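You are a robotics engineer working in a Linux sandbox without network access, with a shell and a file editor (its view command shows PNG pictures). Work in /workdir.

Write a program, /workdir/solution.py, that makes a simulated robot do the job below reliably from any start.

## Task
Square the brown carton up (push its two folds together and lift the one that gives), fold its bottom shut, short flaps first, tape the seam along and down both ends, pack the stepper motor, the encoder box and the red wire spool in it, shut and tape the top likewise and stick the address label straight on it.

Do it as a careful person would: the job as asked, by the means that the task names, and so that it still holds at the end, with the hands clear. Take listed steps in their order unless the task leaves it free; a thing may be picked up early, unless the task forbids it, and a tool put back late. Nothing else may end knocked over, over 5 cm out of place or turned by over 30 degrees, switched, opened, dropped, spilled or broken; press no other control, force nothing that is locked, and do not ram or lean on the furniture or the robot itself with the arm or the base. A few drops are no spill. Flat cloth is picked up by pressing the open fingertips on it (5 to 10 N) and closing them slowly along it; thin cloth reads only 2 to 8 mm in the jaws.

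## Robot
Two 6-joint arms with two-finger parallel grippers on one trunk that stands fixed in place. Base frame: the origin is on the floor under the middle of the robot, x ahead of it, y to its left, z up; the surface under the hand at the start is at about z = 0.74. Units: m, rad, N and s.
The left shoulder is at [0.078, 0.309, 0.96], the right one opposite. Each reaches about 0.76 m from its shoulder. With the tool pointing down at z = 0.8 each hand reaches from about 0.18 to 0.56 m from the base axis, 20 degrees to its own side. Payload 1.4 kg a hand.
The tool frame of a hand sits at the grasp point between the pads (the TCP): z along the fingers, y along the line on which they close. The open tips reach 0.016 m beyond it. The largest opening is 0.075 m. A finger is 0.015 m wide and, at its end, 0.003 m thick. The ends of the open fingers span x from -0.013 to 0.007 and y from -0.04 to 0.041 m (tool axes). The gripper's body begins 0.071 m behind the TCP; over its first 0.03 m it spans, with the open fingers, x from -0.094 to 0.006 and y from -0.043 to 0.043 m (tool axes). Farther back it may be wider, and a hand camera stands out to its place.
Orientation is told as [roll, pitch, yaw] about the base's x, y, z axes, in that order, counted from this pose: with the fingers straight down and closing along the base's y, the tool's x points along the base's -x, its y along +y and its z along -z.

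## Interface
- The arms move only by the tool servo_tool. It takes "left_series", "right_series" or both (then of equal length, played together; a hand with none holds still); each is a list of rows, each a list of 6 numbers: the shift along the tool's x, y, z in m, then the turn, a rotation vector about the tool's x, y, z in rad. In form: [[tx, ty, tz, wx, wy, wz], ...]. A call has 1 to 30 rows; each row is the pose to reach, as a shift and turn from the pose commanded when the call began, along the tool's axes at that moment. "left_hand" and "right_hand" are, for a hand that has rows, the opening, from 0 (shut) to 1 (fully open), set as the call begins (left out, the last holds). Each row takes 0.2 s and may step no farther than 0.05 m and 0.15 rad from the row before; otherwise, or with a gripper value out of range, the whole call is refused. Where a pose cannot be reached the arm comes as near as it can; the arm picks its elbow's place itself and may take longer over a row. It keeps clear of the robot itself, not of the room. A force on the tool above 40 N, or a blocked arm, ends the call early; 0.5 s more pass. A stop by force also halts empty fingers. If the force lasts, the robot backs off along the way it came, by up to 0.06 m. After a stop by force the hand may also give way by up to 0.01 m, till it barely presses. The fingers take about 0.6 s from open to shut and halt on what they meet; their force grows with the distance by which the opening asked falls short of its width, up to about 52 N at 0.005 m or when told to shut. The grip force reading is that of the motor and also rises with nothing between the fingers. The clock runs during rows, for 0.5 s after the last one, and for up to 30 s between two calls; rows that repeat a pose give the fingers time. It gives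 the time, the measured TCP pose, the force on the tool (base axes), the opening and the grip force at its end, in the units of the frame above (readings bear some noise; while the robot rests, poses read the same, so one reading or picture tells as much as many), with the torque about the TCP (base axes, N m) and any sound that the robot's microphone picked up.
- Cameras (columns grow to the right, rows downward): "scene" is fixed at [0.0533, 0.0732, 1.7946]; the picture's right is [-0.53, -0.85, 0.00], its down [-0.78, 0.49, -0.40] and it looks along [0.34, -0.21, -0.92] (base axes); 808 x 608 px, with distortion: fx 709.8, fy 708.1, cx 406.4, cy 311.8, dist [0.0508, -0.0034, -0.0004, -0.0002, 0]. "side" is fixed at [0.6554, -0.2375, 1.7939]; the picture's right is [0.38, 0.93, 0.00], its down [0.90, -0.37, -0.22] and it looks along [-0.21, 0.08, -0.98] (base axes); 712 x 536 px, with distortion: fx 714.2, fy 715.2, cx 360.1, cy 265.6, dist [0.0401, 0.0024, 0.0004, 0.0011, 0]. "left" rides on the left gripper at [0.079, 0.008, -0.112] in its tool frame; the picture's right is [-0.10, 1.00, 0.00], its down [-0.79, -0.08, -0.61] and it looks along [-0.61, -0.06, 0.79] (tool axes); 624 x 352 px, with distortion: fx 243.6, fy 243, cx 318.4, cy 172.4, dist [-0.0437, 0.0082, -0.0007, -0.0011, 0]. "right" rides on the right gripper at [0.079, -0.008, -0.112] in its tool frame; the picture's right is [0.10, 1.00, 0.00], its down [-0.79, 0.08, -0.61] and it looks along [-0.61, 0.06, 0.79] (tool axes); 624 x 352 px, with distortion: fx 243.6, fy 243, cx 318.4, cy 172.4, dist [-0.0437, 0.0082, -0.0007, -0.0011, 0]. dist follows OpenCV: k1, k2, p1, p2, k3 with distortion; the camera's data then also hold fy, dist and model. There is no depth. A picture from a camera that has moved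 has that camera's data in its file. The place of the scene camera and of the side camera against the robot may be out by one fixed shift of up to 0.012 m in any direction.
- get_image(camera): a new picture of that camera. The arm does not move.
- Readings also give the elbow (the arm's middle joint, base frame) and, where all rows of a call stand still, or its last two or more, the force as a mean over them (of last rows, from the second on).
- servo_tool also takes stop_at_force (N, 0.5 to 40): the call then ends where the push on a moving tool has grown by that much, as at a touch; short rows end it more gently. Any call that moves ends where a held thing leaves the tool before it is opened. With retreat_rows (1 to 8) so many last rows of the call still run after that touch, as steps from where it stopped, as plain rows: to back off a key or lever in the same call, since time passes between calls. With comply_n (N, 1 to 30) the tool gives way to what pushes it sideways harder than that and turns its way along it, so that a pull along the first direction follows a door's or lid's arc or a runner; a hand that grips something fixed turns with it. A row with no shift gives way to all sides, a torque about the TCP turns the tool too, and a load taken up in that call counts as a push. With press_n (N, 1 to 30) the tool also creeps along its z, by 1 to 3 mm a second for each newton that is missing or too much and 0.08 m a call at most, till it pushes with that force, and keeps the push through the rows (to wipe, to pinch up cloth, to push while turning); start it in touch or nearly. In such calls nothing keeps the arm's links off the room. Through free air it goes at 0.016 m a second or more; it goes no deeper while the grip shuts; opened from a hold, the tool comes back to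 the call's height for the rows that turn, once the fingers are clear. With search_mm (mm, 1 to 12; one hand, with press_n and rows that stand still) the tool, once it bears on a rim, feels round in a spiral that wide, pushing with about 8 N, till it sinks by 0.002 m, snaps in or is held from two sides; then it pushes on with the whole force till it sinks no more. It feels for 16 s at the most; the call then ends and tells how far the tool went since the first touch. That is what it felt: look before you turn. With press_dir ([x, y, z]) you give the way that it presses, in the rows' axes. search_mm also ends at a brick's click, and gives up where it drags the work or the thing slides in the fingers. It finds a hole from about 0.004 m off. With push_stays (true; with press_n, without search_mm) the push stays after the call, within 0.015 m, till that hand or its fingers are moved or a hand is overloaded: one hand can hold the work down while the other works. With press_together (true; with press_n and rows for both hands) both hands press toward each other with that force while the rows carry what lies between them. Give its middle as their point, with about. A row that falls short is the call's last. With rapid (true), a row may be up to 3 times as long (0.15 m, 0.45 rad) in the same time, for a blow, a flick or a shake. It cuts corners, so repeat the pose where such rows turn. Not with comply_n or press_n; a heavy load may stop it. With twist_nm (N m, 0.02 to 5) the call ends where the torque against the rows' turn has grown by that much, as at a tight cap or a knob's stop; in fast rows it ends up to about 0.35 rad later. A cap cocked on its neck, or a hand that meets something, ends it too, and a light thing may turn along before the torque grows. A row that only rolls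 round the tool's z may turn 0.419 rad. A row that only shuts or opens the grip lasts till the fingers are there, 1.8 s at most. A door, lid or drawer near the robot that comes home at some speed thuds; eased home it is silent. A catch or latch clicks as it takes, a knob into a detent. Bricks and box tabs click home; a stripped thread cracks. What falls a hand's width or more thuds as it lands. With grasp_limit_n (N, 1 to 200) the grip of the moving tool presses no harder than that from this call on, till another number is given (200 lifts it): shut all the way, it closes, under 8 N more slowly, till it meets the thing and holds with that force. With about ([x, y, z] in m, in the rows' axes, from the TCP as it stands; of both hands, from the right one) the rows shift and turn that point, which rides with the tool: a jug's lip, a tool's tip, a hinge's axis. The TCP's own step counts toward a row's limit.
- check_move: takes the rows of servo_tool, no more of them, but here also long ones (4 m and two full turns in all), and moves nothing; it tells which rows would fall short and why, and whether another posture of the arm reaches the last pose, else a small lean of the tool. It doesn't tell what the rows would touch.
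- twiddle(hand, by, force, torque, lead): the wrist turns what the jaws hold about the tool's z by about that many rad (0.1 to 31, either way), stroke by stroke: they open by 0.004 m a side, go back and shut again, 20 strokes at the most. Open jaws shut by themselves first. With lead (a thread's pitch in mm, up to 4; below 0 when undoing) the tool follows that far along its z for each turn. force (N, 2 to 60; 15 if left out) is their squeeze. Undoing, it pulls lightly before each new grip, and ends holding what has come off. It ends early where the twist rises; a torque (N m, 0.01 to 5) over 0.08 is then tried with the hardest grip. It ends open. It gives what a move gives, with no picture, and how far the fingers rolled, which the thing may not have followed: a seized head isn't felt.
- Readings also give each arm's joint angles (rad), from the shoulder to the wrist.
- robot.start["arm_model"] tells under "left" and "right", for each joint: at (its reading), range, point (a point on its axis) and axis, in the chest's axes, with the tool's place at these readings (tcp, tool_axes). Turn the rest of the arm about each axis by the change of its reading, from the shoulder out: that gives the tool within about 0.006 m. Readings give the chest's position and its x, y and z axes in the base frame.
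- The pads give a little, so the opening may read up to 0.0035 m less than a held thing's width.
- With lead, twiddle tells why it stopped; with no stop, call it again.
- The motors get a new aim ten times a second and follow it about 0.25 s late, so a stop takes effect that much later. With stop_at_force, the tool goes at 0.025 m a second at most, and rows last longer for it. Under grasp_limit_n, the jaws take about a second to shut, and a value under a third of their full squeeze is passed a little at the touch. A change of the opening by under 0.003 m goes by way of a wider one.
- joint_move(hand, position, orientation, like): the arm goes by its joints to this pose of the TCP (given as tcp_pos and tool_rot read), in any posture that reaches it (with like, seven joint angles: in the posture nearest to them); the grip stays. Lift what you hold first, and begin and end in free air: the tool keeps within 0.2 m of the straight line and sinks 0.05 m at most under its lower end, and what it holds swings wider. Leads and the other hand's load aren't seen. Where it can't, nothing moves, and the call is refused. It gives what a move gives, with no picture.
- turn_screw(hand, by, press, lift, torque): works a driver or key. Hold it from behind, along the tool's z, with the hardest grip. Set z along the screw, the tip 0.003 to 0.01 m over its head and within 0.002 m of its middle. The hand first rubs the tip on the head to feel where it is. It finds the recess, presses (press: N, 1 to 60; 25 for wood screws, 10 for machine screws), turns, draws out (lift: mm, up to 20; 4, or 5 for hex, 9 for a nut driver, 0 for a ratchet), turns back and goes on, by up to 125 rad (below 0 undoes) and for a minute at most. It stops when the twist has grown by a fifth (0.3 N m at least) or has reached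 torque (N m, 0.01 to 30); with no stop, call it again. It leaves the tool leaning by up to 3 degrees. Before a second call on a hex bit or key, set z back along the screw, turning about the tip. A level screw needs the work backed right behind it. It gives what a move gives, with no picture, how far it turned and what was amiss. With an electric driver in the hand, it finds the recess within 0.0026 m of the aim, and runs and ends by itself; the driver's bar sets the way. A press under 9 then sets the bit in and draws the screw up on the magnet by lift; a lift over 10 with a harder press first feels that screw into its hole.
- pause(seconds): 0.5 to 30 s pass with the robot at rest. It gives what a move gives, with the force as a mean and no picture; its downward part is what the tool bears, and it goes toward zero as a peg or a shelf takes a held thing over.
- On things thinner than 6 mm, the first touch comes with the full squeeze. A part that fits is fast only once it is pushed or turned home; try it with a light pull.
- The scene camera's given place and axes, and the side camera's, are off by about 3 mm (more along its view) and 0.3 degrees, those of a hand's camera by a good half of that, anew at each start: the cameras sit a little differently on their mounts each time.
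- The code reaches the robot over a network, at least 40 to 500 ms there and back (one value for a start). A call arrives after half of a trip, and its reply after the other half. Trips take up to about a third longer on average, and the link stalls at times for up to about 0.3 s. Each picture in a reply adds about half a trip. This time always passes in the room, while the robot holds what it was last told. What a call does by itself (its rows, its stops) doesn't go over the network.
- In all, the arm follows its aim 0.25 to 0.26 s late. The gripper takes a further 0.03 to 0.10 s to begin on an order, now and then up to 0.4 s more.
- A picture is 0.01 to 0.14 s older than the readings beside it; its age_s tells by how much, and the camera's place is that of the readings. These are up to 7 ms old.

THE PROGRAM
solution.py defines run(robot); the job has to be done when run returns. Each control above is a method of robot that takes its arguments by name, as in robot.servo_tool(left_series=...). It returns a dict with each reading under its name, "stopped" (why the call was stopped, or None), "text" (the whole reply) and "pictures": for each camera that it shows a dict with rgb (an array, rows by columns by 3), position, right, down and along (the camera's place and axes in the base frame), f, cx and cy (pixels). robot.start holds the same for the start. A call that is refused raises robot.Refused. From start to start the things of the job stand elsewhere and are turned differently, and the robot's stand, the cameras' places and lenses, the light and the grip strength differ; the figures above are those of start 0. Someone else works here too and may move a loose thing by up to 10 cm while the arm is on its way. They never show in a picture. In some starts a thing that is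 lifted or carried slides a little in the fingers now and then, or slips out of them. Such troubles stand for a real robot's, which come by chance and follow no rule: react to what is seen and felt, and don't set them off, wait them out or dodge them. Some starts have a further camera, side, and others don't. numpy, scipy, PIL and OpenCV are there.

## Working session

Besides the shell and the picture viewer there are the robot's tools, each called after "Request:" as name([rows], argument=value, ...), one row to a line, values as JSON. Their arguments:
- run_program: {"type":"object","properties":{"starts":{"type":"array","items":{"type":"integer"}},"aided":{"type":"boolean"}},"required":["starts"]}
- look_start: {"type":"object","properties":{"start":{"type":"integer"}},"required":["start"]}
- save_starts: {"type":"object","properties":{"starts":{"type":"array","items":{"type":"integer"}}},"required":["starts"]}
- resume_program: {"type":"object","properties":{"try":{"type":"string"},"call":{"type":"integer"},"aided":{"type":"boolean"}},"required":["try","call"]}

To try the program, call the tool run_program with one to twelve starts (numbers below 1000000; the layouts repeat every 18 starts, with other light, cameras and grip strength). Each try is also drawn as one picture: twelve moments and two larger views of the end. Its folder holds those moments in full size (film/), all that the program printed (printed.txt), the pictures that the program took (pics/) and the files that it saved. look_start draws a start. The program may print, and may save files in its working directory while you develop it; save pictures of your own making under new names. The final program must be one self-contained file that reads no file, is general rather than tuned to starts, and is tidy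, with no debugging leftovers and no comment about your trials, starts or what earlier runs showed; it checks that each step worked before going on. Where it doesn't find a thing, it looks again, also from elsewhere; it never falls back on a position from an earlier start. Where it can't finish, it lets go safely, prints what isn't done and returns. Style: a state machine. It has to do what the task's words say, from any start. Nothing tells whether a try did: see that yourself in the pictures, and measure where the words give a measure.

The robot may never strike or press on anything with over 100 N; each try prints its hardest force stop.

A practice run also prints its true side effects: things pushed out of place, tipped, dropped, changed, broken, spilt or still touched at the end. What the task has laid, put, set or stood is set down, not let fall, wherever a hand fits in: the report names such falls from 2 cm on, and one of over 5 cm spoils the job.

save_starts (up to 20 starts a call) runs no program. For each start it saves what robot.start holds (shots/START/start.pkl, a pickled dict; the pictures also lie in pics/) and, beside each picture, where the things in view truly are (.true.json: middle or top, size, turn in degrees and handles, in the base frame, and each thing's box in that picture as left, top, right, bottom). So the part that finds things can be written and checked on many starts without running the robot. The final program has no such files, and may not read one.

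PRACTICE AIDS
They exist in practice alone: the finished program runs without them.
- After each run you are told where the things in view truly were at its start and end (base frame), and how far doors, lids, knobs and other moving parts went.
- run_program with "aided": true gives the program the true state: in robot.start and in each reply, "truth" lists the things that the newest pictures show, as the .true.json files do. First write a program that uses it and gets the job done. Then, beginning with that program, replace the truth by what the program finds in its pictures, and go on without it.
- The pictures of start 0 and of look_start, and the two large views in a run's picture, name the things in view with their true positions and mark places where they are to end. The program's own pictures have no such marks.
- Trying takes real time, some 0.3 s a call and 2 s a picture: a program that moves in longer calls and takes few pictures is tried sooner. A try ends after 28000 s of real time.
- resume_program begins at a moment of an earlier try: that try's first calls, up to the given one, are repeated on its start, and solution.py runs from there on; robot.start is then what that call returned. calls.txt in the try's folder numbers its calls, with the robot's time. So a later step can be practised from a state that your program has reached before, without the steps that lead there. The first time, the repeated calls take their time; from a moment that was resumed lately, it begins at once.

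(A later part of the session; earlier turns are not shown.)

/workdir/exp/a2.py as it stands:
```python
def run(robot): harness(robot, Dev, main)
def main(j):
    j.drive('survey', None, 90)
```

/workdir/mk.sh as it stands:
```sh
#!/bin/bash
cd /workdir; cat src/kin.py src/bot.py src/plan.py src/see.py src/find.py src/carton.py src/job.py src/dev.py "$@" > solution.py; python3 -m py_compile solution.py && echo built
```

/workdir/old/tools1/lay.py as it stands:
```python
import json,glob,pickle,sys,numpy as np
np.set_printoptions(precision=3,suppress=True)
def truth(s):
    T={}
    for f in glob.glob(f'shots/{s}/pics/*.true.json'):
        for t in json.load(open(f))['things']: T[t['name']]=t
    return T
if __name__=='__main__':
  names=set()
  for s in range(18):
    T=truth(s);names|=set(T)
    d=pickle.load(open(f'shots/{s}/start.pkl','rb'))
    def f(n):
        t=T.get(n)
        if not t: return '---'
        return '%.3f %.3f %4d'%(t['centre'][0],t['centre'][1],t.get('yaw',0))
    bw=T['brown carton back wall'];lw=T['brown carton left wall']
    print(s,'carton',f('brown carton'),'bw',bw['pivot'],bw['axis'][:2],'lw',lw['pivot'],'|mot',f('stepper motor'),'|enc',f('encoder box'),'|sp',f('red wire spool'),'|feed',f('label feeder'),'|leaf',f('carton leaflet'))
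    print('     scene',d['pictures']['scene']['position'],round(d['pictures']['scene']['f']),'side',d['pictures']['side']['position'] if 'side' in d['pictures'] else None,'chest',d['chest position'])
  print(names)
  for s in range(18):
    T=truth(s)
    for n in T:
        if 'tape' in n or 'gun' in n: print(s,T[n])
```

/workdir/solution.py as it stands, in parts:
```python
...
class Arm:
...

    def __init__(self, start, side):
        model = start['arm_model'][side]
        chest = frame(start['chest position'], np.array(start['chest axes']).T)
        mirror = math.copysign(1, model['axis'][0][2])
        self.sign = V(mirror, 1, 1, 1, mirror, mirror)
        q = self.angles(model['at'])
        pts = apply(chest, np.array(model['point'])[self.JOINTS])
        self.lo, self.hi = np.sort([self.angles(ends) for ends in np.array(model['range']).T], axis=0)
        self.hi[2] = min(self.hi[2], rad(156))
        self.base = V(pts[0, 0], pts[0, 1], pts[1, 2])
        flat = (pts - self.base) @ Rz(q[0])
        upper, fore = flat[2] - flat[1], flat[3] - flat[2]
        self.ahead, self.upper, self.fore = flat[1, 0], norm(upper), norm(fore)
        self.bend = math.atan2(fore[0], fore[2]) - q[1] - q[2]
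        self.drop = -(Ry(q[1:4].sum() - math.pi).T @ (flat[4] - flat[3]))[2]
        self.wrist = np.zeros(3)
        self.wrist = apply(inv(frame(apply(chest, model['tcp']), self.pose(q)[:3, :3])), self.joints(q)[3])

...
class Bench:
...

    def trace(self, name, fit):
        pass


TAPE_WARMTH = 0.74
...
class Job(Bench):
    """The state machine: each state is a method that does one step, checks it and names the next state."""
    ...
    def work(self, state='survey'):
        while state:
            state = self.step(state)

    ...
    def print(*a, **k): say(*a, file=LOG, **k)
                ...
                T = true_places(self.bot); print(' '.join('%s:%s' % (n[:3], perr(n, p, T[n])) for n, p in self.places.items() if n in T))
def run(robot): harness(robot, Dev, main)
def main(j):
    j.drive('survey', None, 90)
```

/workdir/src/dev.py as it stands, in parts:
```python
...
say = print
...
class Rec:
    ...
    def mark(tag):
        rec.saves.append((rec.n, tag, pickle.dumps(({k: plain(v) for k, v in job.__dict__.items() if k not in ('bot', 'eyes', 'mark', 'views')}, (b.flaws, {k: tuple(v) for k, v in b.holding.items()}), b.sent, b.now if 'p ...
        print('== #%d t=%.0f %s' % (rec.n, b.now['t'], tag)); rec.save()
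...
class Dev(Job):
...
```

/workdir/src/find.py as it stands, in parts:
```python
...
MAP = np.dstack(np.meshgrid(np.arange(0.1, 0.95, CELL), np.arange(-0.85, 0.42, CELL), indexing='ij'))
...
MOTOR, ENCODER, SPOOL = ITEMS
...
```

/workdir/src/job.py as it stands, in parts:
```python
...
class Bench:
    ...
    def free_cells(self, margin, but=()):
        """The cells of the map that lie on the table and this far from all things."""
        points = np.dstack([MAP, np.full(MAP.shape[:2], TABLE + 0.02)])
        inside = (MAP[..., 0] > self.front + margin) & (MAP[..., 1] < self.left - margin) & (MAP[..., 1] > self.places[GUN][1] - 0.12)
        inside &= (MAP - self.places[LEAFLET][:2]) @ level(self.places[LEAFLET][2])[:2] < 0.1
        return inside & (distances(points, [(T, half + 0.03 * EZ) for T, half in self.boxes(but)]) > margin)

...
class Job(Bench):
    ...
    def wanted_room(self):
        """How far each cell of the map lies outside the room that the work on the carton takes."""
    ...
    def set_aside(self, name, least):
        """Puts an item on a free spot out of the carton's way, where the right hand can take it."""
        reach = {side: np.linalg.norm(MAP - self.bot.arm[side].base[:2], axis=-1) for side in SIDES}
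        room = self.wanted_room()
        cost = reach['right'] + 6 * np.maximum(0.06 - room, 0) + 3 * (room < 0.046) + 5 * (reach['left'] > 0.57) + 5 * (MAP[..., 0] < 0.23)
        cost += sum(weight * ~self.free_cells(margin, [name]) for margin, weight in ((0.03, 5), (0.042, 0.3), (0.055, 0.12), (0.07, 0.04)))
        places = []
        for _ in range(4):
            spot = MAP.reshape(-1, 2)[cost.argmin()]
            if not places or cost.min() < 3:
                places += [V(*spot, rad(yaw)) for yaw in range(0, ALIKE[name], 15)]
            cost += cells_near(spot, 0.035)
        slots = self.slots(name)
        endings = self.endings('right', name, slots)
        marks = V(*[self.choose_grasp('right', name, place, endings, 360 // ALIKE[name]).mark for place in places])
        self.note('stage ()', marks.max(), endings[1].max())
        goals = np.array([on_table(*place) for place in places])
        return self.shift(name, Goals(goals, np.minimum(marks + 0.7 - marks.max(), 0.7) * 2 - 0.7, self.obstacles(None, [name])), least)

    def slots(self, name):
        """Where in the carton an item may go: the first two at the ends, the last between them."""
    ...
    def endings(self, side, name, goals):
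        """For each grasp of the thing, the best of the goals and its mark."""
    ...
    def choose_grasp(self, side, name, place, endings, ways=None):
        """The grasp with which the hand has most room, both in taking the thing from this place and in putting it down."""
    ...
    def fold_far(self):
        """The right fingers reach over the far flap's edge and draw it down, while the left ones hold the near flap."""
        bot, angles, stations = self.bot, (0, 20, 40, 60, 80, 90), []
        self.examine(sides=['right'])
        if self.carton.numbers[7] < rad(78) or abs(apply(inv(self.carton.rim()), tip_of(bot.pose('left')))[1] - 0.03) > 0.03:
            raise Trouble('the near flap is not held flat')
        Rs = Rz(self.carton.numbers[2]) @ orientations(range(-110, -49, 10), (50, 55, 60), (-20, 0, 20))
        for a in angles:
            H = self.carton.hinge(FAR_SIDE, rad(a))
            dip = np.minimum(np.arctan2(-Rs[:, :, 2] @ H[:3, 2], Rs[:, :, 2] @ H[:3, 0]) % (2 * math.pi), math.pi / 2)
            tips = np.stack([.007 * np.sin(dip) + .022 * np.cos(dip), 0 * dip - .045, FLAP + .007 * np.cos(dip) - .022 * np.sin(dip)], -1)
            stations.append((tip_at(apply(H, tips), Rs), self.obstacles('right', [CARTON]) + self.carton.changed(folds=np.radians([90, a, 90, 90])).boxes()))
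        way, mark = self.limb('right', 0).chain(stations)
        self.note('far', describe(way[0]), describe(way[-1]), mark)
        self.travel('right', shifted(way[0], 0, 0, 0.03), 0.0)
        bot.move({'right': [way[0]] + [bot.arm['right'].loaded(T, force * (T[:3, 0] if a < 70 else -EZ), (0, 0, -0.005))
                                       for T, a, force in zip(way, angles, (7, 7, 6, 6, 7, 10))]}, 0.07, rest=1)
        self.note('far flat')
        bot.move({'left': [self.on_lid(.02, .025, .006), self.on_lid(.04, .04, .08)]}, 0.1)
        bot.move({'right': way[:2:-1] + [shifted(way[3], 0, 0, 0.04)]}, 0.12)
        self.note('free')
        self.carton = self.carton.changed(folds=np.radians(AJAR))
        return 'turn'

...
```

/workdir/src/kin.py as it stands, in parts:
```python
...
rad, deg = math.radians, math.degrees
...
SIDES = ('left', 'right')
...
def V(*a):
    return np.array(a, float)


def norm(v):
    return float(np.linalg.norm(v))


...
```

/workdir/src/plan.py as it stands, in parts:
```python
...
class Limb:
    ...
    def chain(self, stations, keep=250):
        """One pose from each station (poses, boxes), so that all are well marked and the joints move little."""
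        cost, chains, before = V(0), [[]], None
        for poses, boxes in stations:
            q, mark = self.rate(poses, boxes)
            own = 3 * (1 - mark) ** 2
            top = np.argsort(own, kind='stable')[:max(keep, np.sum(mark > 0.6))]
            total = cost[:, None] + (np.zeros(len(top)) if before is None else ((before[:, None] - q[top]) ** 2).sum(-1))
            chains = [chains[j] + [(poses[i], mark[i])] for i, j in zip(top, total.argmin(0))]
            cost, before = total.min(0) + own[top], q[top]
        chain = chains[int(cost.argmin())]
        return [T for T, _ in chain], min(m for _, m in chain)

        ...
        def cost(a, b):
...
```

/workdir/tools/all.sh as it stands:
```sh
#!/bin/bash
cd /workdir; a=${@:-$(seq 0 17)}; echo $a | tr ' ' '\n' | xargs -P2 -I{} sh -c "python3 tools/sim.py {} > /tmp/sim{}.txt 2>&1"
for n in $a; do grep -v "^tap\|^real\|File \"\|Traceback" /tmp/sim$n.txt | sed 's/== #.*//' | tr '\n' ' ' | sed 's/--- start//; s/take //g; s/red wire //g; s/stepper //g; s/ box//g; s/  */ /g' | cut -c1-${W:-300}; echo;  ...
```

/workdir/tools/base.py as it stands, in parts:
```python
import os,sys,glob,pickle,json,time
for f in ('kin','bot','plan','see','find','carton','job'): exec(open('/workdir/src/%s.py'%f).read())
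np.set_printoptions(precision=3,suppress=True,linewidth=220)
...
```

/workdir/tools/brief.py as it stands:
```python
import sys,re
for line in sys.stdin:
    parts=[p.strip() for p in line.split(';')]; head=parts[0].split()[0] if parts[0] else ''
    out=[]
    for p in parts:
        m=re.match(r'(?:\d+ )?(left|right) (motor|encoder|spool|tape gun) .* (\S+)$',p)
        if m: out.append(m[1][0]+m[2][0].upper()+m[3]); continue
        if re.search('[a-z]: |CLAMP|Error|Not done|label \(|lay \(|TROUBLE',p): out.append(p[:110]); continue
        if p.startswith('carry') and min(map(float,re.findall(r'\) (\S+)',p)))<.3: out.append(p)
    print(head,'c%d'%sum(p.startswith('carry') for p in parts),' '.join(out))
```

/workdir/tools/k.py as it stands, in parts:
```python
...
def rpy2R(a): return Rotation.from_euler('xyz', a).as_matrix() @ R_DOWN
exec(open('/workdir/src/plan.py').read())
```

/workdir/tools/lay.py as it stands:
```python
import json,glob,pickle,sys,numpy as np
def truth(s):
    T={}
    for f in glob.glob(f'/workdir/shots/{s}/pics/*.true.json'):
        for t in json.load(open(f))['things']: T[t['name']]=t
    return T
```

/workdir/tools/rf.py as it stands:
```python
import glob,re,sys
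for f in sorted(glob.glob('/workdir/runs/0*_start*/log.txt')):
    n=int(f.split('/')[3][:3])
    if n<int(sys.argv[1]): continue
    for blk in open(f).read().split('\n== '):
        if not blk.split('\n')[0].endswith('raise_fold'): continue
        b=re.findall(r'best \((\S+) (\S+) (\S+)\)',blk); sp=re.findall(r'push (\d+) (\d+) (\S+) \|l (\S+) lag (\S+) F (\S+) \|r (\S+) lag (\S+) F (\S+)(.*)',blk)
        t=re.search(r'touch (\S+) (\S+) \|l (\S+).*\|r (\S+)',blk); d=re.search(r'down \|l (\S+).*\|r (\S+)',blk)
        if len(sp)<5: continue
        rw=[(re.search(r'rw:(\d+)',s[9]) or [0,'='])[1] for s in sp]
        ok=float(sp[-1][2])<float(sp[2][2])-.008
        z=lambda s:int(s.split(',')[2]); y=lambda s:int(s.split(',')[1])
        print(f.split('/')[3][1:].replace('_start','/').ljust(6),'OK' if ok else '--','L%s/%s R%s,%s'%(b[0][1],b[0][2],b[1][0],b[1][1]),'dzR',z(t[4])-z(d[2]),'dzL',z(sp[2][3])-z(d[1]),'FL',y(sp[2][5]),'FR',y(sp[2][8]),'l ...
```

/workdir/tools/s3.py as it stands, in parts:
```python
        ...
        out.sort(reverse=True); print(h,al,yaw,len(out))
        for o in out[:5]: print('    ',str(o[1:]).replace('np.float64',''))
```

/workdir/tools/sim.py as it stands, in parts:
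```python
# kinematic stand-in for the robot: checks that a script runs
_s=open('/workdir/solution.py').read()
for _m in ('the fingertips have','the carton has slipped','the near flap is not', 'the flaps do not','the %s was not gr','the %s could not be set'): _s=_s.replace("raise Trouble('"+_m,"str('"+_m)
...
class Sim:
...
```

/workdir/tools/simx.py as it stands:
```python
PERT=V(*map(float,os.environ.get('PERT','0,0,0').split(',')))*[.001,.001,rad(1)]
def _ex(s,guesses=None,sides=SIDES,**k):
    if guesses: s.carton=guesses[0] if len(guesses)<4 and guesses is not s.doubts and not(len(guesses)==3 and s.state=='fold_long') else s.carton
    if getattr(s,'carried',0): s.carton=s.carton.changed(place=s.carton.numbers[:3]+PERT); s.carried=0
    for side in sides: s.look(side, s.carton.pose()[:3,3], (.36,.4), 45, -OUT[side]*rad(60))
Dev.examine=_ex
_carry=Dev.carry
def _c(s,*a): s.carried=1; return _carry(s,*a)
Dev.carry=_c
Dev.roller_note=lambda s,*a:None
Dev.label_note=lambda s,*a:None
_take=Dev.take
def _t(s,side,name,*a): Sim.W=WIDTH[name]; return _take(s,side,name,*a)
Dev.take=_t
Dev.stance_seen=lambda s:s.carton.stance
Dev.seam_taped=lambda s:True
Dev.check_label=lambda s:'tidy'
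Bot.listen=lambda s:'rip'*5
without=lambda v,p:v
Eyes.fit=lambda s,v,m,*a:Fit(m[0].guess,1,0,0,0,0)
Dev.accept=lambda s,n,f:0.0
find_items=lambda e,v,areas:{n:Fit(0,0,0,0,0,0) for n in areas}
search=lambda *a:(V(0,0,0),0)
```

```bash
cd /workdir; sed -i "s/re.search('\[a-z\]: /re.search(r'[a-z]: /" tools/brief.py; time W=4000 tools/all.sh 4 5 6 8 9 10 11 17 | python3 tools/brief.py
cat > final.py <<'EOF'
"""Builds the tidy program from src/."""
import ast, re, sys
HEAD = '''"""Erects a carton, tapes its bottom, packs three items, tapes its top and labels it, with two soft arms.

The parts, in order: geometry and kinematics; the robot's interface; planning round obstacles; the cameras; finding the things;
the carton's model; and the job itself, which is a state machine (class Job):

    survey > make_room > align > raise_fold > square_up > stand_up
    > fold_short > fold_long > fold_far > turn > take_gun > tape > return_gun > check_seam      (the bottom)
    > stand_up > flare > pack
    > fold_short > fold_long > fold_far > turn > take_gun > tape > return_gun > check_seam      (the top)
    > take_label > stick_label > press_label > check_label > tidy

Units are m, rad, N and s, unless degrees are named. A pose is a 4 x 4 matrix in the base frame; a place is x, y and yaw on the table.
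"""
'''
parts = [open('/workdir/src/%s.py' % f).read() for f in ('kin', 'bot', 'plan', 'see', 'find', 'carton', 'job')]
text = ''.join(parts).replace('''
    def trace(self, name, fit):
        pass
''', '')
lines = [l for l in text.split('\n') if not re.match(r'\s*self\.(note|roller_note|label_note|trace)\(', l) and '# DEV' not in l]
text = HEAD + '\n'.join(lines).rstrip('\n') + '\n\n\ndef run(robot):\n    Job(robot).work()\n'
tree = ast.parse(text)
used = {n.id for n in ast.walk(tree) if isinstance(n, ast.Name) and isinstance(n.ctx, ast.Load)} | {n.attr for n in ast.walk(tree) if isinstance(n, ast.Attribute) and isinstance(n.ctx, ast.Load)} | {n.value for n in ast.walk(tree) if isinstance(n, ast.Constant) and isinstance(n.value, str)}
for node in ast.walk(tree):
    if isinstance(node, (ast.FunctionDef, ast.ClassDef)) and node.name not in used and node.name not in ('run', '__init__'): print('unused def', node.name)
    if isinstance(node, ast.Attribute) and isinstance(node.ctx, ast.Store) and node.attr not in used: print('unused attr', node.attr)
    if isinstance(node, ast.FunctionDef):
        loads = {n.id for n in ast.walk(node) if isinstance(n, ast.Name) and isinstance(n.ctx, ast.Load)}
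        for name in {n.id for n in ast.walk(node) if isinstance(n, ast.Name) and isinstance(n.ctx, ast.Store)} | {a.arg for a in node.args.args}:
            if name not in loads and name not in ('_', 'self'): print('unused local', node.name, name)
for node in tree.body:
    if isinstance(node, ast.Assign):
        for n in ast.walk(node):
            if isinstance(n, ast.Name) and isinstance(n.ctx, ast.Store) and n.id not in used: print('unused global', n.id)
    if isinstance(node, (ast.Import, ast.ImportFrom)):
        for a in node.names:
            if (a.asname or a.name) not in used: print('unused import', a.name)
import builtins
defined = set(dir(builtins)) | {n.id for n in ast.walk(tree) if isinstance(n, ast.Name) and isinstance(n.ctx, ast.Store)} | {n.name for n in ast.walk(tree) if isinstance(n, (ast.FunctionDef, ast.ClassDef, ast.ExceptHandler))} | {n.arg for n in ast.walk(tree) if isinstance(n, ast.arg)} | {a.asname or a.name for n in ast.walk(tree) if isinstance(n, (ast.Import, ast.ImportFrom)) for a in n.names}
print('undefined', {n.id for n in ast.walk(tree) if isinstance(n, ast.Name)} - defined)
open(sys.argv[1] if len(sys.argv) > 1 else '/workdir/solution.py', 'w').write(text)
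print(len(text.split('\n')), 'lines, longest', max(map(len, text.split('\n'))), 'over 150:', sum(len(l) > 150 for l in text.split('\n')))
EOF
python3 final.py /tmp/final.py
```

```text
4 c5 lS0.74 lE0.74 rM0.74 lE0.56 lS0.74 rS0.61 label (20 75 89) (180 75 89) 0.60 lay (-51 57 89) 1.00 1.00 rT0.95
5 c5 lS0.74 lM0.48 lM0.46 rM-0.05 rE0.54 rS0.44 label (0 75 89) (180 75 89) 0.60 lay (-51 57 89) 1.00 1.00
6 c5 lE0.73 rM0.79 lE0.56 rS0.68 rS0.61 label (2 75 89) (180 75 89) 0.60 lay (-51 57 89) 1.00 1.00
8 c5 lM0.74 rM0.79 lE0.39 lS0.74 rS0.61 label (-22 75 89) (180 75 89) 0.60 lay (-48 57 89) 1.00 1.00 rT0.95
9 c5 lE0.74 lS0.74 lM0.74 rM0.79 lE0.56 lS0.74 rS0.61 label (0 75 89) (180 75 89) 0.60 lay (-51 57 89) 1.00 1.00
10 c5 rM0.71 rM0.79 lE0.56 lS0.74 rS0.61 label (0 75 89) (180 75 89) 0.60 lay (-51 57 89) 1.00 1.00
11 c5 lS0.74 rM0.74 rM0.75 lE0.66 rS0.61 label (13 75 89) (180 75 89) 0.58 lay (-56 57 89) 0.64 0.09
17 c5 lS0.74 lM0.74 lE0.74 lM0.68 rM0.79 lE0.33 rS0.61 label (-22 70 -89) (168 70 -89) 0.55 lay (-65 53 -94) 1.00 0.89
unused local fold_far mark
undefined set()
2119 lines, longest 167 over 150: 13
real	6m18.530s
user	11m43.269s
sys	0m16.481s
```

```bash
cd /workdir; sed -i "s/way, mark = self.limb('right', 0).chain(stations)/way = self.limb('right', 0).chain(stations)/; s/self.note('far', describe(way\[0\]), describe(way\[-1\]), mark)/self.note('far', describe(way[0]), describe(way[-1]))/" src/job.py; python3 - <<'EOF'
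def sub(f, a, b, n=1):
    s=open(f).read(); assert s.count(a)==n, (f, a, s.count(a)); open(f,'w').write(s.replace(a,b))
sub('/workdir/src/plan.py','''[(poses[i], mark[i])] for i, j''','''[poses[i]] for i, j''')
sub('/workdir/src/plan.py','''        chain = chains[int(cost.argmin())]
        return [T for T, _ in chain], min(m for _, m in chain)''','''        return chains[int(cost.argmin())]''')
EOF
./mk.sh exp/a2.py; cat > tools/p4.py <<'EOF'
import sys; sys.argv=sys.argv[:1]+['5']; __name__='x'
exec(open('/workdir/tools/sim.py').read())
_shift=Dev.shift
def sh(s,name,goals,least=-1.0):
    e={side:s.endings(side,name,goals) for side in SIDES}; p={side:s.choose_grasp(side,name,s.places[name],e[side]) for side in SIDES}
    say('\nSHIFT',name,s.places[name],'least %.2f'%least,{k:(round(v.mark,2),round(e[k][1].max(),2),v.goal[:2,3]) for k,v in p.items()}, {k[:3]:v for k,v in s.places.items() if k!=name} if s.carton else '')
    if s.carton and s.packed: raise SystemExit
    return _shift(s,name,goals,least)
Dev.shift=sh; Dev.note=lambda *a:None
os.chdir('/tmp'); START=5; run(Sim(5))
EOF
python3 tools/p4.py | grep SHIFT | sed 's/np.float64//g; s/array//g' | cut -c1-420
```

```text
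built
SHIFT red wire spool [ 0.588  0.006 -1.484] least 0.35 {'left': ((0.74), (0.71), ([0.375, 0.17 ])), 'right': ((0.74), (0.71), ([0.375, 0.17 ]))} 
SHIFT stepper motor [ 0.556  0.174 -2.897] least 0.70 {'left': ((-0.23), (-0.26), ([ 0.43 , -0.075])), 'right': ((-0.68), (0.82), ([ 0.43 , -0.075]))} {'tap': ([ 0.544, -0.561,  0.419]), 'lab': ([ 0.7  ,  0.055, -3.124]), 'enc': ([ 0.445,  0.126, -2.409]), 'red': ([0.375, 0.17 , 0.   ]), 'lea': ([ 0.73 , -0.261,  0.   ])}
SHIFT stepper motor [ 0.556  0.174 -2.897] least 0.35 {'left': ((0.48), (0.48), ([0.51 , 0.055])), 'right': ((-0.68), (0.71), ([0.51 , 0.055]))} {'tap': ([ 0.544, -0.561,  0.419]), 'lab': ([ 0.7  ,  0.055, -3.124]), 'enc': ([ 0.445,  0.126, -2.409]), 'red': ([0.375, 0.17 , 0.   ]), 'lea': ([ 0.73 , -0.261,  0.   ])}
SHIFT stepper motor [ 0.51   0.055 -1.833] least 0.35 {'left': ((-0.33), (-0.26), ([ 0.418, -0.075])), 'right': ((-0.05), (0.82), ([ 0.418, -0.075]))} {'tap': ([ 0.544, -0.561,  0.419]), 'lab': ([ 0.7  ,  0.055, -3.124]), 'enc': ([ 0.445,  0.126, -2.409]), 'red': ([0.375, 0.17 , 0.   ]), 'lea': ([ 0.73 , -0.261,  0.   ])}
SHIFT stepper motor [ 0.51   0.055 -1.833] least 0.35 {'left': ((0.46), (0.48), ([0.51 , 0.055])), 'right': ((-0.14), (0.71), ([0.375, 0.045]))} {'tap': ([ 0.544, -0.561,  0.419]), 'lab': ([ 0.7  ,  0.055, -3.124]), 'enc': ([ 0.445,  0.126, -2.409]), 'red': ([0.375, 0.17 , 0.   ]), 'lea': ([ 0.73 , -0.261,  0.   ])}
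SHIFT stepper motor [ 0.51   0.055 -1.833] least 0.00 {'left': ((-0.33), (-0.26), ([ 0.418, -0.075])), 'right': ((-0.05), (0.82), ([ 0.418, -0.075]))} {'tap': ([ 0.544, -0.561,  0.419]), 'lab': ([ 0.7  ,  0.055, -3.124]), 'enc': ([ 0.445,  0.126, -2.409]), 'red': ([0.375, 0.17 , 0.   ]), 'lea': ([ 0.73 , -0.261,  0.   ])}
SHIFT encoder box [ 0.445  0.126 -2.409] least 0.70 {'left': ((0.38), (0.38), ([ 0.43 , -0.218])), 'right': ((0.54), (0.55), ([ 0.418, -0.218]))} {'tap': ([ 0.544, -0.561,  0.419]), 'lab': ([ 0.7  ,  0.055, -3.124]), 'red': ([0.375, 0.17 , 0.   ]), 'lea': ([ 0.73 , -0.261,  0.   ])}
```

```bash
cd /workdir; cat > tools/p5.py <<'EOF'
import sys; sys.argv=sys.argv[:1]+['5']; __name__='x'
exec(open('/workdir/tools/sim.py').read())
_sa=Dev.set_aside
def sa(s,name,least):
    if s.carton:
        e=s.endings('right',name,s.slots(name)); free=s.free_cells(.03,[name]); room=s.wanted_room()
        for keep in (1,0):
            if not keep: s.places.pop(ENCODER); s.places.pop(SPOOL); free=s.free_cells(.03,[name])
            for x in np.arange(.56,.34,-.03):
                row=''
                for y in np.arange(.17,.01,-.025):
                    k=np.linalg.norm(MAP-[x,y],axis=-1).argmin()
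                    row+=' %5.2f'%max(s.choose_grasp('right',name,V(x,y,rad(yaw)),e,4).mark for yaw in range(0,90,15)) if free.flat[k] else '     .'
                say('G %.2f'%x,row)
            say('G')
        raise SystemExit
    return _sa(s,name,least)
Dev.set_aside=sa; Dev.note=lambda *a:None
os.chdir('/tmp'); START=5; run(Sim(5))
EOF
python3 tools/p5.py | grep "^G"
```

```text
G 0.56   0.23  0.79  0.79  0.76  0.39  0.03 -0.28
G 0.53   0.73  0.76  0.71  0.68  0.39 -0.38 -0.36
G 0.50   0.63     .     .  0.26  0.30 -0.04 -0.41
G 0.47      .     .     .     . -0.11 -0.26 -0.35
G 0.44      .     .     .     .     . -0.29 -0.41
G 0.41      .     .     .     .     . -0.10 -0.08
G 0.38      .     .     .  0.79  0.38 -0.01 -0.08
G 0.35      .     .     .  0.79  0.61  0.41  0.26
G
G 0.56   0.61  0.79  0.79  0.79  0.64  0.26 -0.28
G 0.53   0.79  0.79  0.79  0.79  0.39 -0.13 -0.36
G 0.50   0.79  0.79  0.79  0.79  0.32 -0.01 -0.41
G 0.47   0.79  0.79  0.79  0.79  0.39 -0.01 -0.08
G 0.44   0.79  0.79  0.79  0.79  0.39 -0.01 -0.08
G 0.41   0.79  0.79  0.79  0.79  0.38 -0.01 -0.08
G 0.38   0.79  0.79  0.79  0.79  0.38 -0.01 -0.08
G 0.35   0.79  0.79  0.79  0.79  0.61  0.41  0.26
G
```

```bash
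cd /workdir; python3 - <<'EOF'
def sub(f, a, b, n=1):
    s=open(f).read(); assert s.count(a)==n, (f, a, s.count(a)); open(f,'w').write(s.replace(a,b))
sub('/workdir/src/job.py','''        for _ in range(4):
            spot = MAP''','''        for _ in range(8):
            spot = MAP''')
EOF
./mk.sh exp/a2.py; time W=4000 tools/all.sh 5 12 17 8 15 3 | python3 tools/brief.py
```

```text
built
5 c5 lS0.74 lM0.74 rM0.79 lE0.56 rS0.61 label (0 75 89) (180 75 89) 0.60 lay (-51 57 89) 1.00 1.00
12 c6 lS0.74 rM0.38 rM0.77 rE0.39 rS0.61 label (-15 75 -89) (144 75 -89) 0.41 lay (-95 61 -101) 0.74 -0.40
17 c5 lS0.74 lM0.74 lE0.74 lM0.68 rM0.79 lE0.33 rS0.61 label (-22 70 -89) (168 70 -89) 0.55 lay (-65 53 -94) 1.00 0.89
8 c5 lM0.74 rM0.79 lE0.39 lS0.74 rS0.61 label (-22 75 89) (180 75 89) 0.60 lay (-48 57 89) 1.00 1.00 rT0.95
15 c6 lE0.74 rM0.55 lE0.56 rS0.44 label (13 75 89) (180 75 89) 0.60 lay (-55 57 89) 1.00 1.00
3 c5 lS0.74 rM0.79 rE0.44 rS0.61 label (-25 70 89) (180 70 89) 0.59 lay (-51 52 89) 1.00 1.00
real	4m6.367s
user	7m44.769s
sys	0m11.544s
```

Request:
run_program(starts=[108,109,110,111,112,113,114,115,118,120,123,125], aided=true)

```text
start 108: the program ran to its end; ended at 1222 s after 588 calls; force stops 1, the hardest at 40 N; side effects: none; picture: runs/051_start108/film.png
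truly, at the start (base frame, m): brown carton middle [0.403, -0.182, 0.742], turned -102.0 degrees; stepper motor middle [0.262, 0.188, 0.77], turned -16.0 degrees; brown carton inside top [0.364, -0.174, 0.823], turned -102.0 degrees; encoder box middle [0.319, 0.038, 0.762], turned -28.0 degrees; red wire spool middle [0.429, 0.018, 0.759], turned 152.0 degrees; address label middle [0.541, 0.103, 0.815], turned -97.0 degrees; brown carton left bottom flap middle [0.328, -0.136, 0.748], turned to 0.0 degrees (shut 90.0, open 0.0); brown carton front bottom flap middle [0.318, -0.164, 0.742], turned to 0.0 degrees (shut 90.0, open 0.0); brown carton left wall middle [0.409, -0.152, 0.748], turned to 2.0 degrees (shut 90.0, open 0.0); brown carton back bottom flap middle [0.286, -0.321, 0.751], turned to 0.0 degrees (shut 90.0, open 0.0); brown carton back wall middle [0.371, -0.338, 0.751], turned to 178.0 degrees (shut 90.0, open 0.0); brown carton left top flap middle [0.49, -0.169, 0.748], turned to 0.0 degrees (shut 90.0, open 0.0); brown carton front top flap middle [0.487, -0.199, 0.742], turned to 0.0 degrees (shut 90.0, open 0.0); brown carton right bottom flap middle [0.284, -0.351, 0.745], turned to -0.0 degrees (shut 90.0, open 0.0); brown carton right wall middle [0.365, -0.368, 0.745], turned to 2.0 degrees (shut 90.0, open 0.0); brown carton back top flap middle [0.455, -0.356, 0.751], turned to 0.0 degrees (shut 90.0, open 0.0)
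truly, at the end (base frame, m): brown carton middle [0.503, -0.117, 0.787], turned -55.0 degrees; stepper motor middle [0.397, -0.097, 0.777], turned 25.0 degrees; brown carton inside top [0.437, -0.164, 0.748], turned -55.0 degrees; encoder box middle [0.463, -0.225, 0.77], turned 135.0 degrees; red wire spool middle [0.425, -0.154, 0.765], turned -86.0 degrees; address label middle [0.453, -0.124, 0.835], turned -145.0 degrees; red tape gun middle [0.461, -0.565, 0.769], turned 14.0 degrees; brown carton back wall middle [0.37, -0.212, 0.787], turned to 90.2 degrees (shut 90.0, open 0.0); brown carton back top flap middle [0.403, -0.188, 0.833], turned to 89.9 degrees (shut 90.0, open 0.0); brown carton right top flap middle [0.478, -0.222, 0.829], turned to 89.9 degrees (shut 90.0, open 0.0); brown carton right wall middle [0.501, -0.256, 0.787], turned to 89.8 degrees (shut 90.0, open 0.0); brown carton back bottom flap middle [0.403, -0.188, 0.742], turned to 90.0 degrees (shut 90.0, open 0.0); brown carton right bottom flap middle [0.478, -0.222, 0.745], turned to 89.7 degrees (shut 90.0, open 0.0); brown carton front top flap middle [0.47, -0.14, 0.833], turned to 90.2 degrees (shut 90.0, open 0.0); brown carton left top flap middle [0.396, -0.106, 0.829], turned to 89.9 degrees (shut 90.0, open 0.0)
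truly, parts that move: brown carton left bottom flap turns from 90 (shut) to 0 (open) degrees: 0 at the start, 0 to 130.5 on the way, 89.7 at the end; brown carton front bottom flap turns from 90 (shut) to 0 (open) degrees: 0 at the start, 0 to 90.3 on the way, 90 at the end; brown carton left wall turns from 90 (shut) to 0 (open) degrees: 2 at the start, 2 to 135 on the way, 89.8 at the end; brown carton back bottom flap turns from 90 (shut) to 0 (open) degrees: 0 at the start, -2.1 to 90.3 on the way, 90 at the end; brown carton back wall turns from 90 (shut) to 0 (open) degrees: 178 at the start, 45 to 178 on the way, 90.2 at the end; brown carton left top flap turns from 90 (shut) to 0 (open) degrees: 0 at the start, -83.3 to 118.8 on the way, 89.9 at the end; brown carton front top flap turns from 90 (shut) to 0 (open) degrees: 0 at the start, -2 to 90.3 on the way, 90.2 at the end; brown carton right bottom flap turns from 90 (shut) to 0 (open) degrees: -0 at the start, -0 to 136.8 on the way, 89.7 at the end

start 109: the program ran to its end; ended at 1258 s after 587 calls; force stops 0; side effects: none; picture: runs/051_start109/film.png
truly, at the start (base frame, m): brown carton middle [0.359, -0.122, 0.742], turned -81.0 degrees; stepper motor middle [0.3, 0.215, 0.77], turned -160.0 degrees; brown carton inside top [0.32, -0.128, 0.823], turned -81.0 degrees; encoder box middle [0.247, 0.125, 0.762], turned 59.0 degrees; red wire spool middle [0.359, 0.117, 0.759], turned -27.0 degrees; address label middle [0.51, 0.14, 0.815], turned -104.0 degrees; brown carton left bottom flap middle [0.273, -0.105, 0.748], turned to 0.0 degrees (shut 90.0, open 0.0); brown carton front bottom flap middle [0.273, -0.136, 0.742], turned to 0.0 degrees (shut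 90.0, open 0.0); brown carton left wall middle [0.354, -0.093, 0.748], turned to 2.0 degrees (shut 90.0, open 0.0); label feeder middle [0.545, 0.131, 0.777], turned -104.0 degrees; brown carton left top flap middle [0.436, -0.08, 0.748], turned to 0.0 degrees (shut 90.0, open 0.0); brown carton front top flap middle [0.444, -0.109, 0.742], turned to 0.0 degrees (shut 90.0, open 0.0); brown carton back bottom flap middle [0.298, -0.294, 0.751], turned to 0.0 degrees (shut 90.0, open 0.0); brown carton back wall middle [0.383, -0.28, 0.751], turned to 178.0 degrees (shut 90.0, open 0.0); brown carton back top flap middle [0.469, -0.267, 0.751], turned to 0.0 degrees (shut 90.0, open 0.0)
truly, at the end (base frame, m): brown carton middle [0.459, -0.121, 0.787], turned -60.0 degrees; stepper motor middle [0.348, -0.095, 0.777], turned -156.0 degrees; brown carton inside top [0.389, -0.162, 0.748], turned -60.0 degrees; encoder box middle [0.416, -0.22, 0.77], turned -49.0 degrees; red wire spool middle [0.381, -0.149, 0.765], turned -58.0 degrees; address label middle [0.453, 0.207, 0.74], turned 12.0 degrees; red tape gun middle [0.409, -0.52, 0.769], turned 14.0 degrees; brown carton right top flap middle [0.425, -0.224, 0.829], turned to 89.9 degrees (shut 90.0, open 0.0); brown carton back wall middle [0.318, -0.204, 0.787], turned to 90.2 degrees (shut 90.0, open 0.0); brown carton right wall middle [0.445, -0.259, 0.787], turned to 89.8 degrees (shut 90.0, open 0.0); brown carton back top flap middle [0.353, -0.184, 0.833], turned to 90.1 degrees (shut 90.0, open 0.0); brown carton back bottom flap middle [0.354, -0.184, 0.742], turned to 90.0 degrees (shut 90.0, open 0.0); brown carton front top flap middle [0.424, -0.142, 0.833], turned to 90.2 degrees (shut 90.0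, open 0.0); brown carton left top flap middle [0.353, -0.101, 0.829], turned to 89.9 degrees (shut 90.0, open 0.0)
truly, parts that move: brown carton left bottom flap turns from 90 (shut) to 0 (open) degrees: 0 at the start, 0 to 131.5 on the way, 89.7 at the end; brown carton front bottom flap turns from 90 (shut) to 0 (open) degrees: 0 at the start, 0 to 90.3 on the way, 90 at the end; brown carton left wall turns from 90 (shut) to 0 (open) degrees: 2 at the start, 2 to 135 on the way, 89.8 at the end; brown carton left top flap turns from 90 (shut) to 0 (open) degrees: 0 at the start, -75.9 to 118.4 on the way, 89.9 at the end; brown carton front top flap turns from 90 (shut) to 0 (open) degrees: 0 at the start, -3.1 to 90.3 on the way, 90.2 at the end; brown carton back bottom flap turns from 90 (shut) to 0 (open) degrees: 0 at the start, 0 to 90.3 on the way, 90 at the end; brown carton back wall turns from 90 (shut) to 0 (open) degrees: 178 at the start, 45 to 178 on the way, 90.2 at the end; brown carton back top flap turns from 90 (shut) to 0 (open) degrees: 0 at the start, 0 to 90.3 on the way, 90.1 at the end

start 110: the program ran to its end; ended at 926 s after 492 calls; force stops 0; side effects: spare wire is still touched; picture: runs/051_start110/film.png
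truly, at the start (base frame, m): brown carton middle [0.335, -0.204, 0.742], turned -84.0 degrees; stepper motor middle [0.481, 0.156, 0.77], turned -58.0 degrees; brown carton inside top [0.296, -0.208, 0.823], turned -84.0 degrees; encoder box middle [0.371, 0.098, 0.762], turned -42.0 degrees; red wire spool middle [0.31, -0.034, 0.759], turned -121.0 degrees; address label middle [0.55, 0.029, 0.815], turned -95.0 degrees; brown carton back wall middle [0.353, -0.363, 0.751], turned to 178.0 degrees (shut 90.0, open 0.0); brown carton back bottom flap middle [0.267, -0.372, 0.751], turned to 0.0 degrees (shut 90.0, open 0.0); brown carton left wall middle [0.332, -0.174, 0.748], turned to 2.0 degrees (shut 90.0, open 0.0); brown carton back top flap middle [0.439, -0.353, 0.751], turned to 0.0 degrees (shut 90.0, open 0.0); brown carton front bottom flap middle [0.249, -0.213, 0.742], turned to 0.0 degrees (shut 90.0, open 0.0); brown carton left bottom flap middle [0.25, -0.183, 0.748], turned to 0.0 degrees (shut 90.0, open 0.0); brown carton front top flap middle [0.421, -0.194, 0.742], turned to 0.0 degrees (shut 90.0, open 0.0); brown carton left top flap middle [0.414, -0.165, 0.748], turned to 0.0 degrees (shut 90.0, open 0.0); red tape gun middle [0.444, -0.561, 0.769], turned 10.0 degrees; carton leaflet middle [0.753, -0.298, 0.873], turned -92.0 degrees
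truly, at the end (base frame, m): brown carton middle [0.514, -0.156, 0.787], turned -89.0 degrees; stepper motor middle [0.43, -0.095, 0.777], turned -14.0 degrees; brown carton inside top [0.432, -0.158, 0.748], turned -89.0 degrees; encoder box middle [0.412, -0.21, 0.77], turned -95.0 degrees; red wire spool middle [0.434, -0.348, 1.215], turned -108.0 degrees; address label middle [0.55, 0.029, 0.815], turned -95.0 degrees; brown carton back top flap middle [0.349, -0.16, 0.874], turned to -0.9 degrees (shut 90.0, open 0.0); brown carton left top flap middle [0.428, -0.02, 0.86], turned to -39.7 degrees (shut 90.0, open 0.0); brown carton front top flap middle [0.513, -0.156, 0.874], turned to 0.6 degrees (shut 90.0, open 0.0); brown carton right top flap middle [0.435, -0.296, 0.86], turned to -41.2 degrees (shut 90.0, open 0.0); brown carton back wall middle [0.35, -0.16, 0.787], turned to 90.1 degrees (shut 90.0, open 0.0); brown carton left wall middle [0.429, -0.046, 0.787], turned to 89.9 degrees (shut 90.0, open 0.0); brown carton right wall middle [0.434, -0.27, 0.787], turned to 89.9 degrees (shut 90.0, open 0.0); brown carton back bottom flap middle [0.391, -0.159, 0.742], turned to 90.1 degrees (shut 90.0, open 0.0); brown carton left bottom flap middle [0.43, -0.087, 0.745], turned to 89.8 degrees (shut 90.0, open 0.0); brown carton right bottom flap middle [0.433, -0.229, 0.745], turned to 89.8 degrees (shut 90.0, open 0.0)
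truly, parts that move: brown carton back wall turns from 90 (shut) to 0 (open) degrees: 178 at the start, 45 to 178 on the way, 90.1 at the end; brown carton back bottom flap turns from 90 (shut) to 0 (open) degrees: 0 at the start, -1.4 to 90.3 on the way, 90.1 at the end; brown carton left wall turns from 90 (shut) to 0 (open) degrees: 2 at the start, 2 to 135 on the way, 89.9 at the end; brown carton back top flap turns from 90 (shut) to 0 (open) degrees: 0 at the start, -0.9 to 5.6 on the way, -0.9 at the end; brown carton front bottom flap turns from 90 (shut) to 0 (open) degrees: 0 at the start, 0 to 90.3 on the way, 90.1 at the end; brown carton left bottom flap turns from 90 (shut) to 0 (open) degrees: 0 at the start, 0 to 135.4 on the way, 89.8 at the end; brown carton front top flap turns from 90 (shut) to 0 (open) degrees: 0 at the start, -6.7 to 3.3 on the way, 0.6 at the end; brown carton left top flap turns from 90 (shut) to 0 (open) degrees: 0 at the start, -80.3 to 0 on the way, -39.7 at the end

start 111: the program ran to its end; ended at 989 s after 460 calls; force stops 0; side effects: none; picture: runs/051_start111/film.png
truly, at the start (base frame, m): brown carton middle [0.387, -0.095, 0.742], turned -64.0 degrees; stepper motor middle [0.44, 0.177, 0.77], turned -176.0 degrees; brown carton inside top [0.351, -0.113, 0.823], turned -64.0 degrees; encoder box middle [0.278, 0.195, 0.762], turned -15.0 degrees; red wire spool middle [0.344, 0.103, 0.759], turned -45.0 degrees; address label middle [0.588, 0.142, 0.815], turned -116.0 degrees; brown carton left bottom flap middle [0.299, -0.105, 0.748], turned to 0.0 degrees (shut 90.0, open 0.0); brown carton front bottom flap middle [0.309, -0.133, 0.742], turned to 0.0 degrees (shut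 90.0, open 0.0); brown carton left wall middle [0.373, -0.068, 0.748], turned to 2.0 degrees (shut 90.0, open 0.0); brown carton left top flap middle [0.447, -0.032, 0.748], turned to 0.0 degrees (shut 90.0, open 0.0); brown carton front top flap middle [0.464, -0.057, 0.742], turned to 0.0 degrees (shut 90.0, open 0.0); brown carton back bottom flap middle [0.38, -0.277, 0.751], turned to 0.0 degrees (shut 90.0, open 0.0); brown carton back wall middle [0.457, -0.239, 0.751], turned to 178.0 degrees (shut 90.0, open 0.0); brown carton right bottom flap middle [0.397, -0.302, 0.745], turned to -0.0 degrees (shut 90.0, open 0.0); brown carton right wall middle [0.471, -0.266, 0.745], turned to 2.0 degrees (shut 90.0, open 0.0); brown carton back top flap middle [0.535, -0.2, 0.751], turned to 0.0 degrees (shut 90.0, open 0.0)
truly, at the end (base frame, m): brown carton middle [0.501, -0.111, 0.787], turned -55.0 degrees; stepper motor middle [0.389, -0.099, 0.777], turned -155.0 degrees; brown carton inside top [0.434, -0.157, 0.748], turned -55.0 degrees; encoder box middle [0.465, -0.211, 0.77], turned 136.0 degrees; red wire spool middle [0.429, -0.148, 0.764], turned 77.0 degrees; address label middle [0.451, -0.121, 0.835], turned -145.0 degrees; red tape gun middle [0.458, -0.517, 0.769], turned 19.0 degrees; brown carton back wall middle [0.366, -0.204, 0.787], turned to 90.2 degrees (shut 90.0, open 0.0); brown carton back top flap middle [0.4, -0.181, 0.833], turned to 90.0 degrees (shut 90.0, open 0.0); brown carton right top flap middle [0.474, -0.216, 0.829], turned to 89.9 degrees (shut 90.0, open 0.0); brown carton right wall middle [0.497, -0.249, 0.787], turned to 89.8 degrees (shut 90.0, open 0.0); brown carton back bottom flap middle [0.4, -0.181, 0.742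], turned to 90.0 degrees (shut 90.0, open 0.0); brown carton front top flap middle [0.467, -0.134, 0.833], turned to 90.2 degrees (shut 90.0, open 0.0)
truly, parts that move: brown carton left bottom flap turns from 90 (shut) to 0 (open) degrees: 0 at the start, 0 to 133.1 on the way, 89.7 at the end; brown carton front bottom flap turns from 90 (shut) to 0 (open) degrees: 0 at the start, 0 to 90.3 on the way, 90 at the end; brown carton left wall turns from 90 (shut) to 0 (open) degrees: 2 at the start, 2 to 135 on the way, 89.8 at the end; brown carton left top flap turns from 90 (shut) to 0 (open) degrees: 0 at the start, -74.8 to 116.3 on the way, 89.9 at the end; brown carton front top flap turns from 90 (shut) to 0 (open) degrees: 0 at the start, -2.7 to 90.3 on the way, 90.2 at the end; brown carton back bottom flap turns from 90 (shut) to 0 (open) degrees: 0 at the start, 0 to 90.3 on the way, 90 at the end; brown carton back wall turns from 90 (shut) to 0 (open) degrees: 178 at the start, 45 to 178 on the way, 90.2 at the end; brown carton right bottom flap turns from 90 (shut) to 0 (open) degrees: -0 at the start, -0 to 136 on the way, 89.7 at the end

start 112: the program ran to its end; ended at 1094 s after 505 calls; force stops 0; side effects: none; picture: runs/051_start112/film.png
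truly, at the start (base frame, m): brown carton middle [0.503, -0.123, 0.742], turned -71.0 degrees; stepper motor middle [0.682, -0.049, 0.77], turned -71.0 degrees; brown carton inside top [0.466, -0.136, 0.823], turned -71.0 degrees; encoder box middle [0.506, 0.149, 0.762], turned 149.0 degrees; red wire spool middle [0.405, 0.047, 0.759], turned 105.0 degrees; address label middle [0.664, 0.167, 0.815], turned -70.0 degrees; brown carton left bottom flap middle [0.416, -0.121, 0.748], turned to 0.0 degrees (shut 90.0, open 0.0); brown carton front bottom flap middle [0.422, -0.151, 0.742], turned to 0.0 degrees (shut 90.0, open 0.0); brown carton back bottom flap middle [0.475, -0.302, 0.751], turned to 0.0 degrees (shut 90.0, open 0.0); brown carton left wall middle [0.493, -0.094, 0.748], turned to 2.0 degrees (shut 90.0, open 0.0); brown carton right bottom flap middle [0.489, -0.329, 0.745], turned to -0.0 degrees (shut 90.0, open 0.0); brown carton back wall middle [0.556, -0.273, 0.751], turned to 178.0 degrees (shut 90.0, open 0.0); brown carton right wall middle [0.566, -0.302, 0.745], turned to 2.0 degrees (shut 90.0, open 0.0); brown carton left top flap middle [0.571, -0.067, 0.748], turned to 0.0 degrees (shut 90.0, open 0.0); brown carton front top flap middle [0.585, -0.094, 0.742], turned to 0.0 degrees (shut 90.0, open 0.0); brown carton back top flap middle [0.638, -0.245, 0.751], turned to 0.0 degrees (shut 90.0, open 0.0)
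truly, at the end (base frame, m): brown carton middle [0.498, -0.108, 0.787], turned -56.0 degrees; stepper motor middle [0.39, -0.094, 0.777], turned 23.0 degrees; brown carton inside top [0.43, -0.153, 0.748], turned -56.0 degrees; encoder box middle [0.462, -0.218, 0.77], turned 134.0 degrees; red wire spool middle [0.425, -0.149, 0.764], turned -104.0 degrees; address label middle [0.381, -0.156, 0.835], turned -146.0 degrees; brown carton back wall middle [0.365, -0.204, 0.787], turned to 92.4 degrees (shut 90.0, open 0.0); brown carton back top flap middle [0.399, -0.181, 0.833], turned to 90.1 degrees (shut 90.0, open 0.0); brown carton right top flap middle [0.47, -0.216, 0.829], turned to 89.9 degrees (shut 90.0, open 0.0); brown carton right wall middle [0.494, -0.249, 0.787], turned to 87.6 degrees (shut 90.0, open 0.0); red tape gun middle [0.566, -0.516, 0.769], turned 9.0 degrees; brown carton back bottom flap middle [0.399, -0.181, 0.742], turned to 90.0 degrees (shut 90.0, open 0.0); brown carton front top flap middle [0.464, -0.13, 0.833], turned to 90.2 degrees (shut 90.0, open 0.0); brown carton left top flap middle [0.393, -0.096, 0.829], turned to 89.9 degrees (shut 90.0, open 0.0)
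truly, parts that move: brown carton left bottom flap turns from 90 (shut) to 0 (open) degrees: 0 at the start, 0 to 130 on the way, 89.7 at the end; brown carton front bottom flap turns from 90 (shut) to 0 (open) degrees: 0 at the start, 0 to 90.3 on the way, 90 at the end; brown carton back bottom flap turns from 90 (shut) to 0 (open) degrees: 0 at the start, -2.7 to 90.3 on the way, 90 at the end; brown carton left wall turns from 90 (shut) to 0 (open) degrees: 2 at the start, 2 to 135 on the way, 87.6 at the end; brown carton right bottom flap turns from 90 (shut) to 0 (open) degrees: -0 at the start, -0 to 139.3 on the way, 89.7 at the end; brown carton back wall turns from 90 (shut) to 0 (open) degrees: 178 at the start, 45 to 178 on the way, 92.4 at the end; brown carton right wall turns from 90 (shut) to 0 (open) degrees: 2 at the start, 2 to 135 on the way, 87.6 at the end; brown carton left top flap turns from 90 (shut) to 0 (open) degrees: 0 at the start, -74.1 to 116.9 on the way, 89.9 at the end

start 113: the program ran to its end; ended at 1032 s after 470 calls; force stops 0; side effects: none; picture: runs/051_start113/film.png
truly, at the start (base frame, m): brown carton middle [0.48, -0.173, 0.742], turned -96.0 degrees; stepper motor middle [0.556, 0.174, 0.77], turned -166.0 degrees; brown carton inside top [0.441, -0.169, 0.823], turned -96.0 degrees; encoder box middle [0.445, 0.126, 0.762], turned -138.0 degrees; red wire spool middle [0.588, 0.006, 0.759], turned -85.0 degrees; address label middle [0.7, 0.055, 0.815], turned -89.0 degrees; brown carton left bottom flap middle [0.401, -0.134, 0.748], turned to 0.0 degrees (shut 90.0, open 0.0); brown carton front bottom flap middle [0.394, -0.164, 0.742], turned to 0.0 degrees (shut 90.0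, open 0.0); brown carton back bottom flap middle [0.377, -0.323, 0.751], turned to 0.0 degrees (shut 90.0, open 0.0); brown carton left wall middle [0.483, -0.143, 0.748], turned to 2.0 degrees (shut 90.0, open 0.0); brown carton right bottom flap middle [0.377, -0.353, 0.745], turned to -0.0 degrees (shut 90.0, open 0.0); brown carton back wall middle [0.463, -0.332, 0.751], turned to 178.0 degrees (shut 90.0, open 0.0); brown carton right wall middle [0.459, -0.362, 0.745], turned to 2.0 degrees (shut 90.0, open 0.0); brown carton left top flap middle [0.565, -0.152, 0.748], turned to 0.0 degrees (shut 90.0, open 0.0); brown carton front top flap middle [0.566, -0.183, 0.742], turned to 0.0 degrees (shut 90.0, open 0.0); brown carton back top flap middle [0.548, -0.342, 0.751], turned to 0.0 degrees (shut 90.0, open 0.0)
truly, at the end (base frame, m): brown carton middle [0.507, -0.111, 0.787], turned -55.0 degrees; stepper motor middle [0.402, -0.1, 0.777], turned -64.0 degrees; brown carton inside top [0.44, -0.157, 0.748], turned -55.0 degrees; encoder box middle [0.465, -0.212, 0.77], turned 134.0 degrees; red wire spool middle [0.435, -0.145, 0.765], turned 0.0 degrees; address label middle [0.453, -0.113, 0.835], turned -145.0 degrees; brown carton back wall middle [0.374, -0.206, 0.787], turned to 90.7 degrees (shut 90.0, open 0.0); brown carton back top flap middle [0.407, -0.183, 0.833], turned to 90.0 degrees (shut 90.0, open 0.0); brown carton right top flap middle [0.481, -0.217, 0.829], turned to 89.9 degrees (shut 90.0, open 0.0); red tape gun middle [0.558, -0.57, 0.769], turned 11.0 degrees; brown carton right wall middle [0.504, -0.25, 0.787], turned to 89.3 degrees (shut 90.0, open 0.0); brown carton back bottom flap middle [0.407, -0.183, 0.742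], turned to 90.0 degrees (shut 90.0, open 0.0); brown carton front top flap middle [0.473, -0.134, 0.833], turned to 90.2 degrees (shut 90.0, open 0.0); brown carton left top flap middle [0.4, -0.1, 0.829], turned to 89.9 degrees (shut 90.0, open 0.0)
truly, parts that move: brown carton left bottom flap turns from 90 (shut) to 0 (open) degrees: 0 at the start, 0 to 130.7 on the way, 89.7 at the end; brown carton front bottom flap turns from 90 (shut) to 0 (open) degrees: 0 at the start, -0.5 to 90.3 on the way, 90 at the end; brown carton back bottom flap turns from 90 (shut) to 0 (open) degrees: 0 at the start, -0.3 to 90.3 on the way, 90 at the end; brown carton left wall turns from 90 (shut) to 0 (open) degrees: 2 at the start, 2 to 135 on the way, 89.3 at the end; brown carton right bottom flap turns from 90 (shut) to 0 (open) degrees: -0 at the start, -0 to 137.7 on the way, 89.7 at the end; brown carton back wall turns from 90 (shut) to 0 (open) degrees: 178 at the start, 45 to 178 on the way, 90.7 at the end; brown carton right wall turns from 90 (shut) to 0 (open) degrees: 2 at the start, 2 to 135 on the way, 89.3 at the end; brown carton left top flap turns from 90 (shut) to 0 (open) degrees: 0 at the start, -71.4 to 114.6 on the way, 89.9 at the end

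start 114: the program ran to its end; ended at 1193 s after 488 calls; force stops 0; side effects: none; picture: runs/051_start114/film.png
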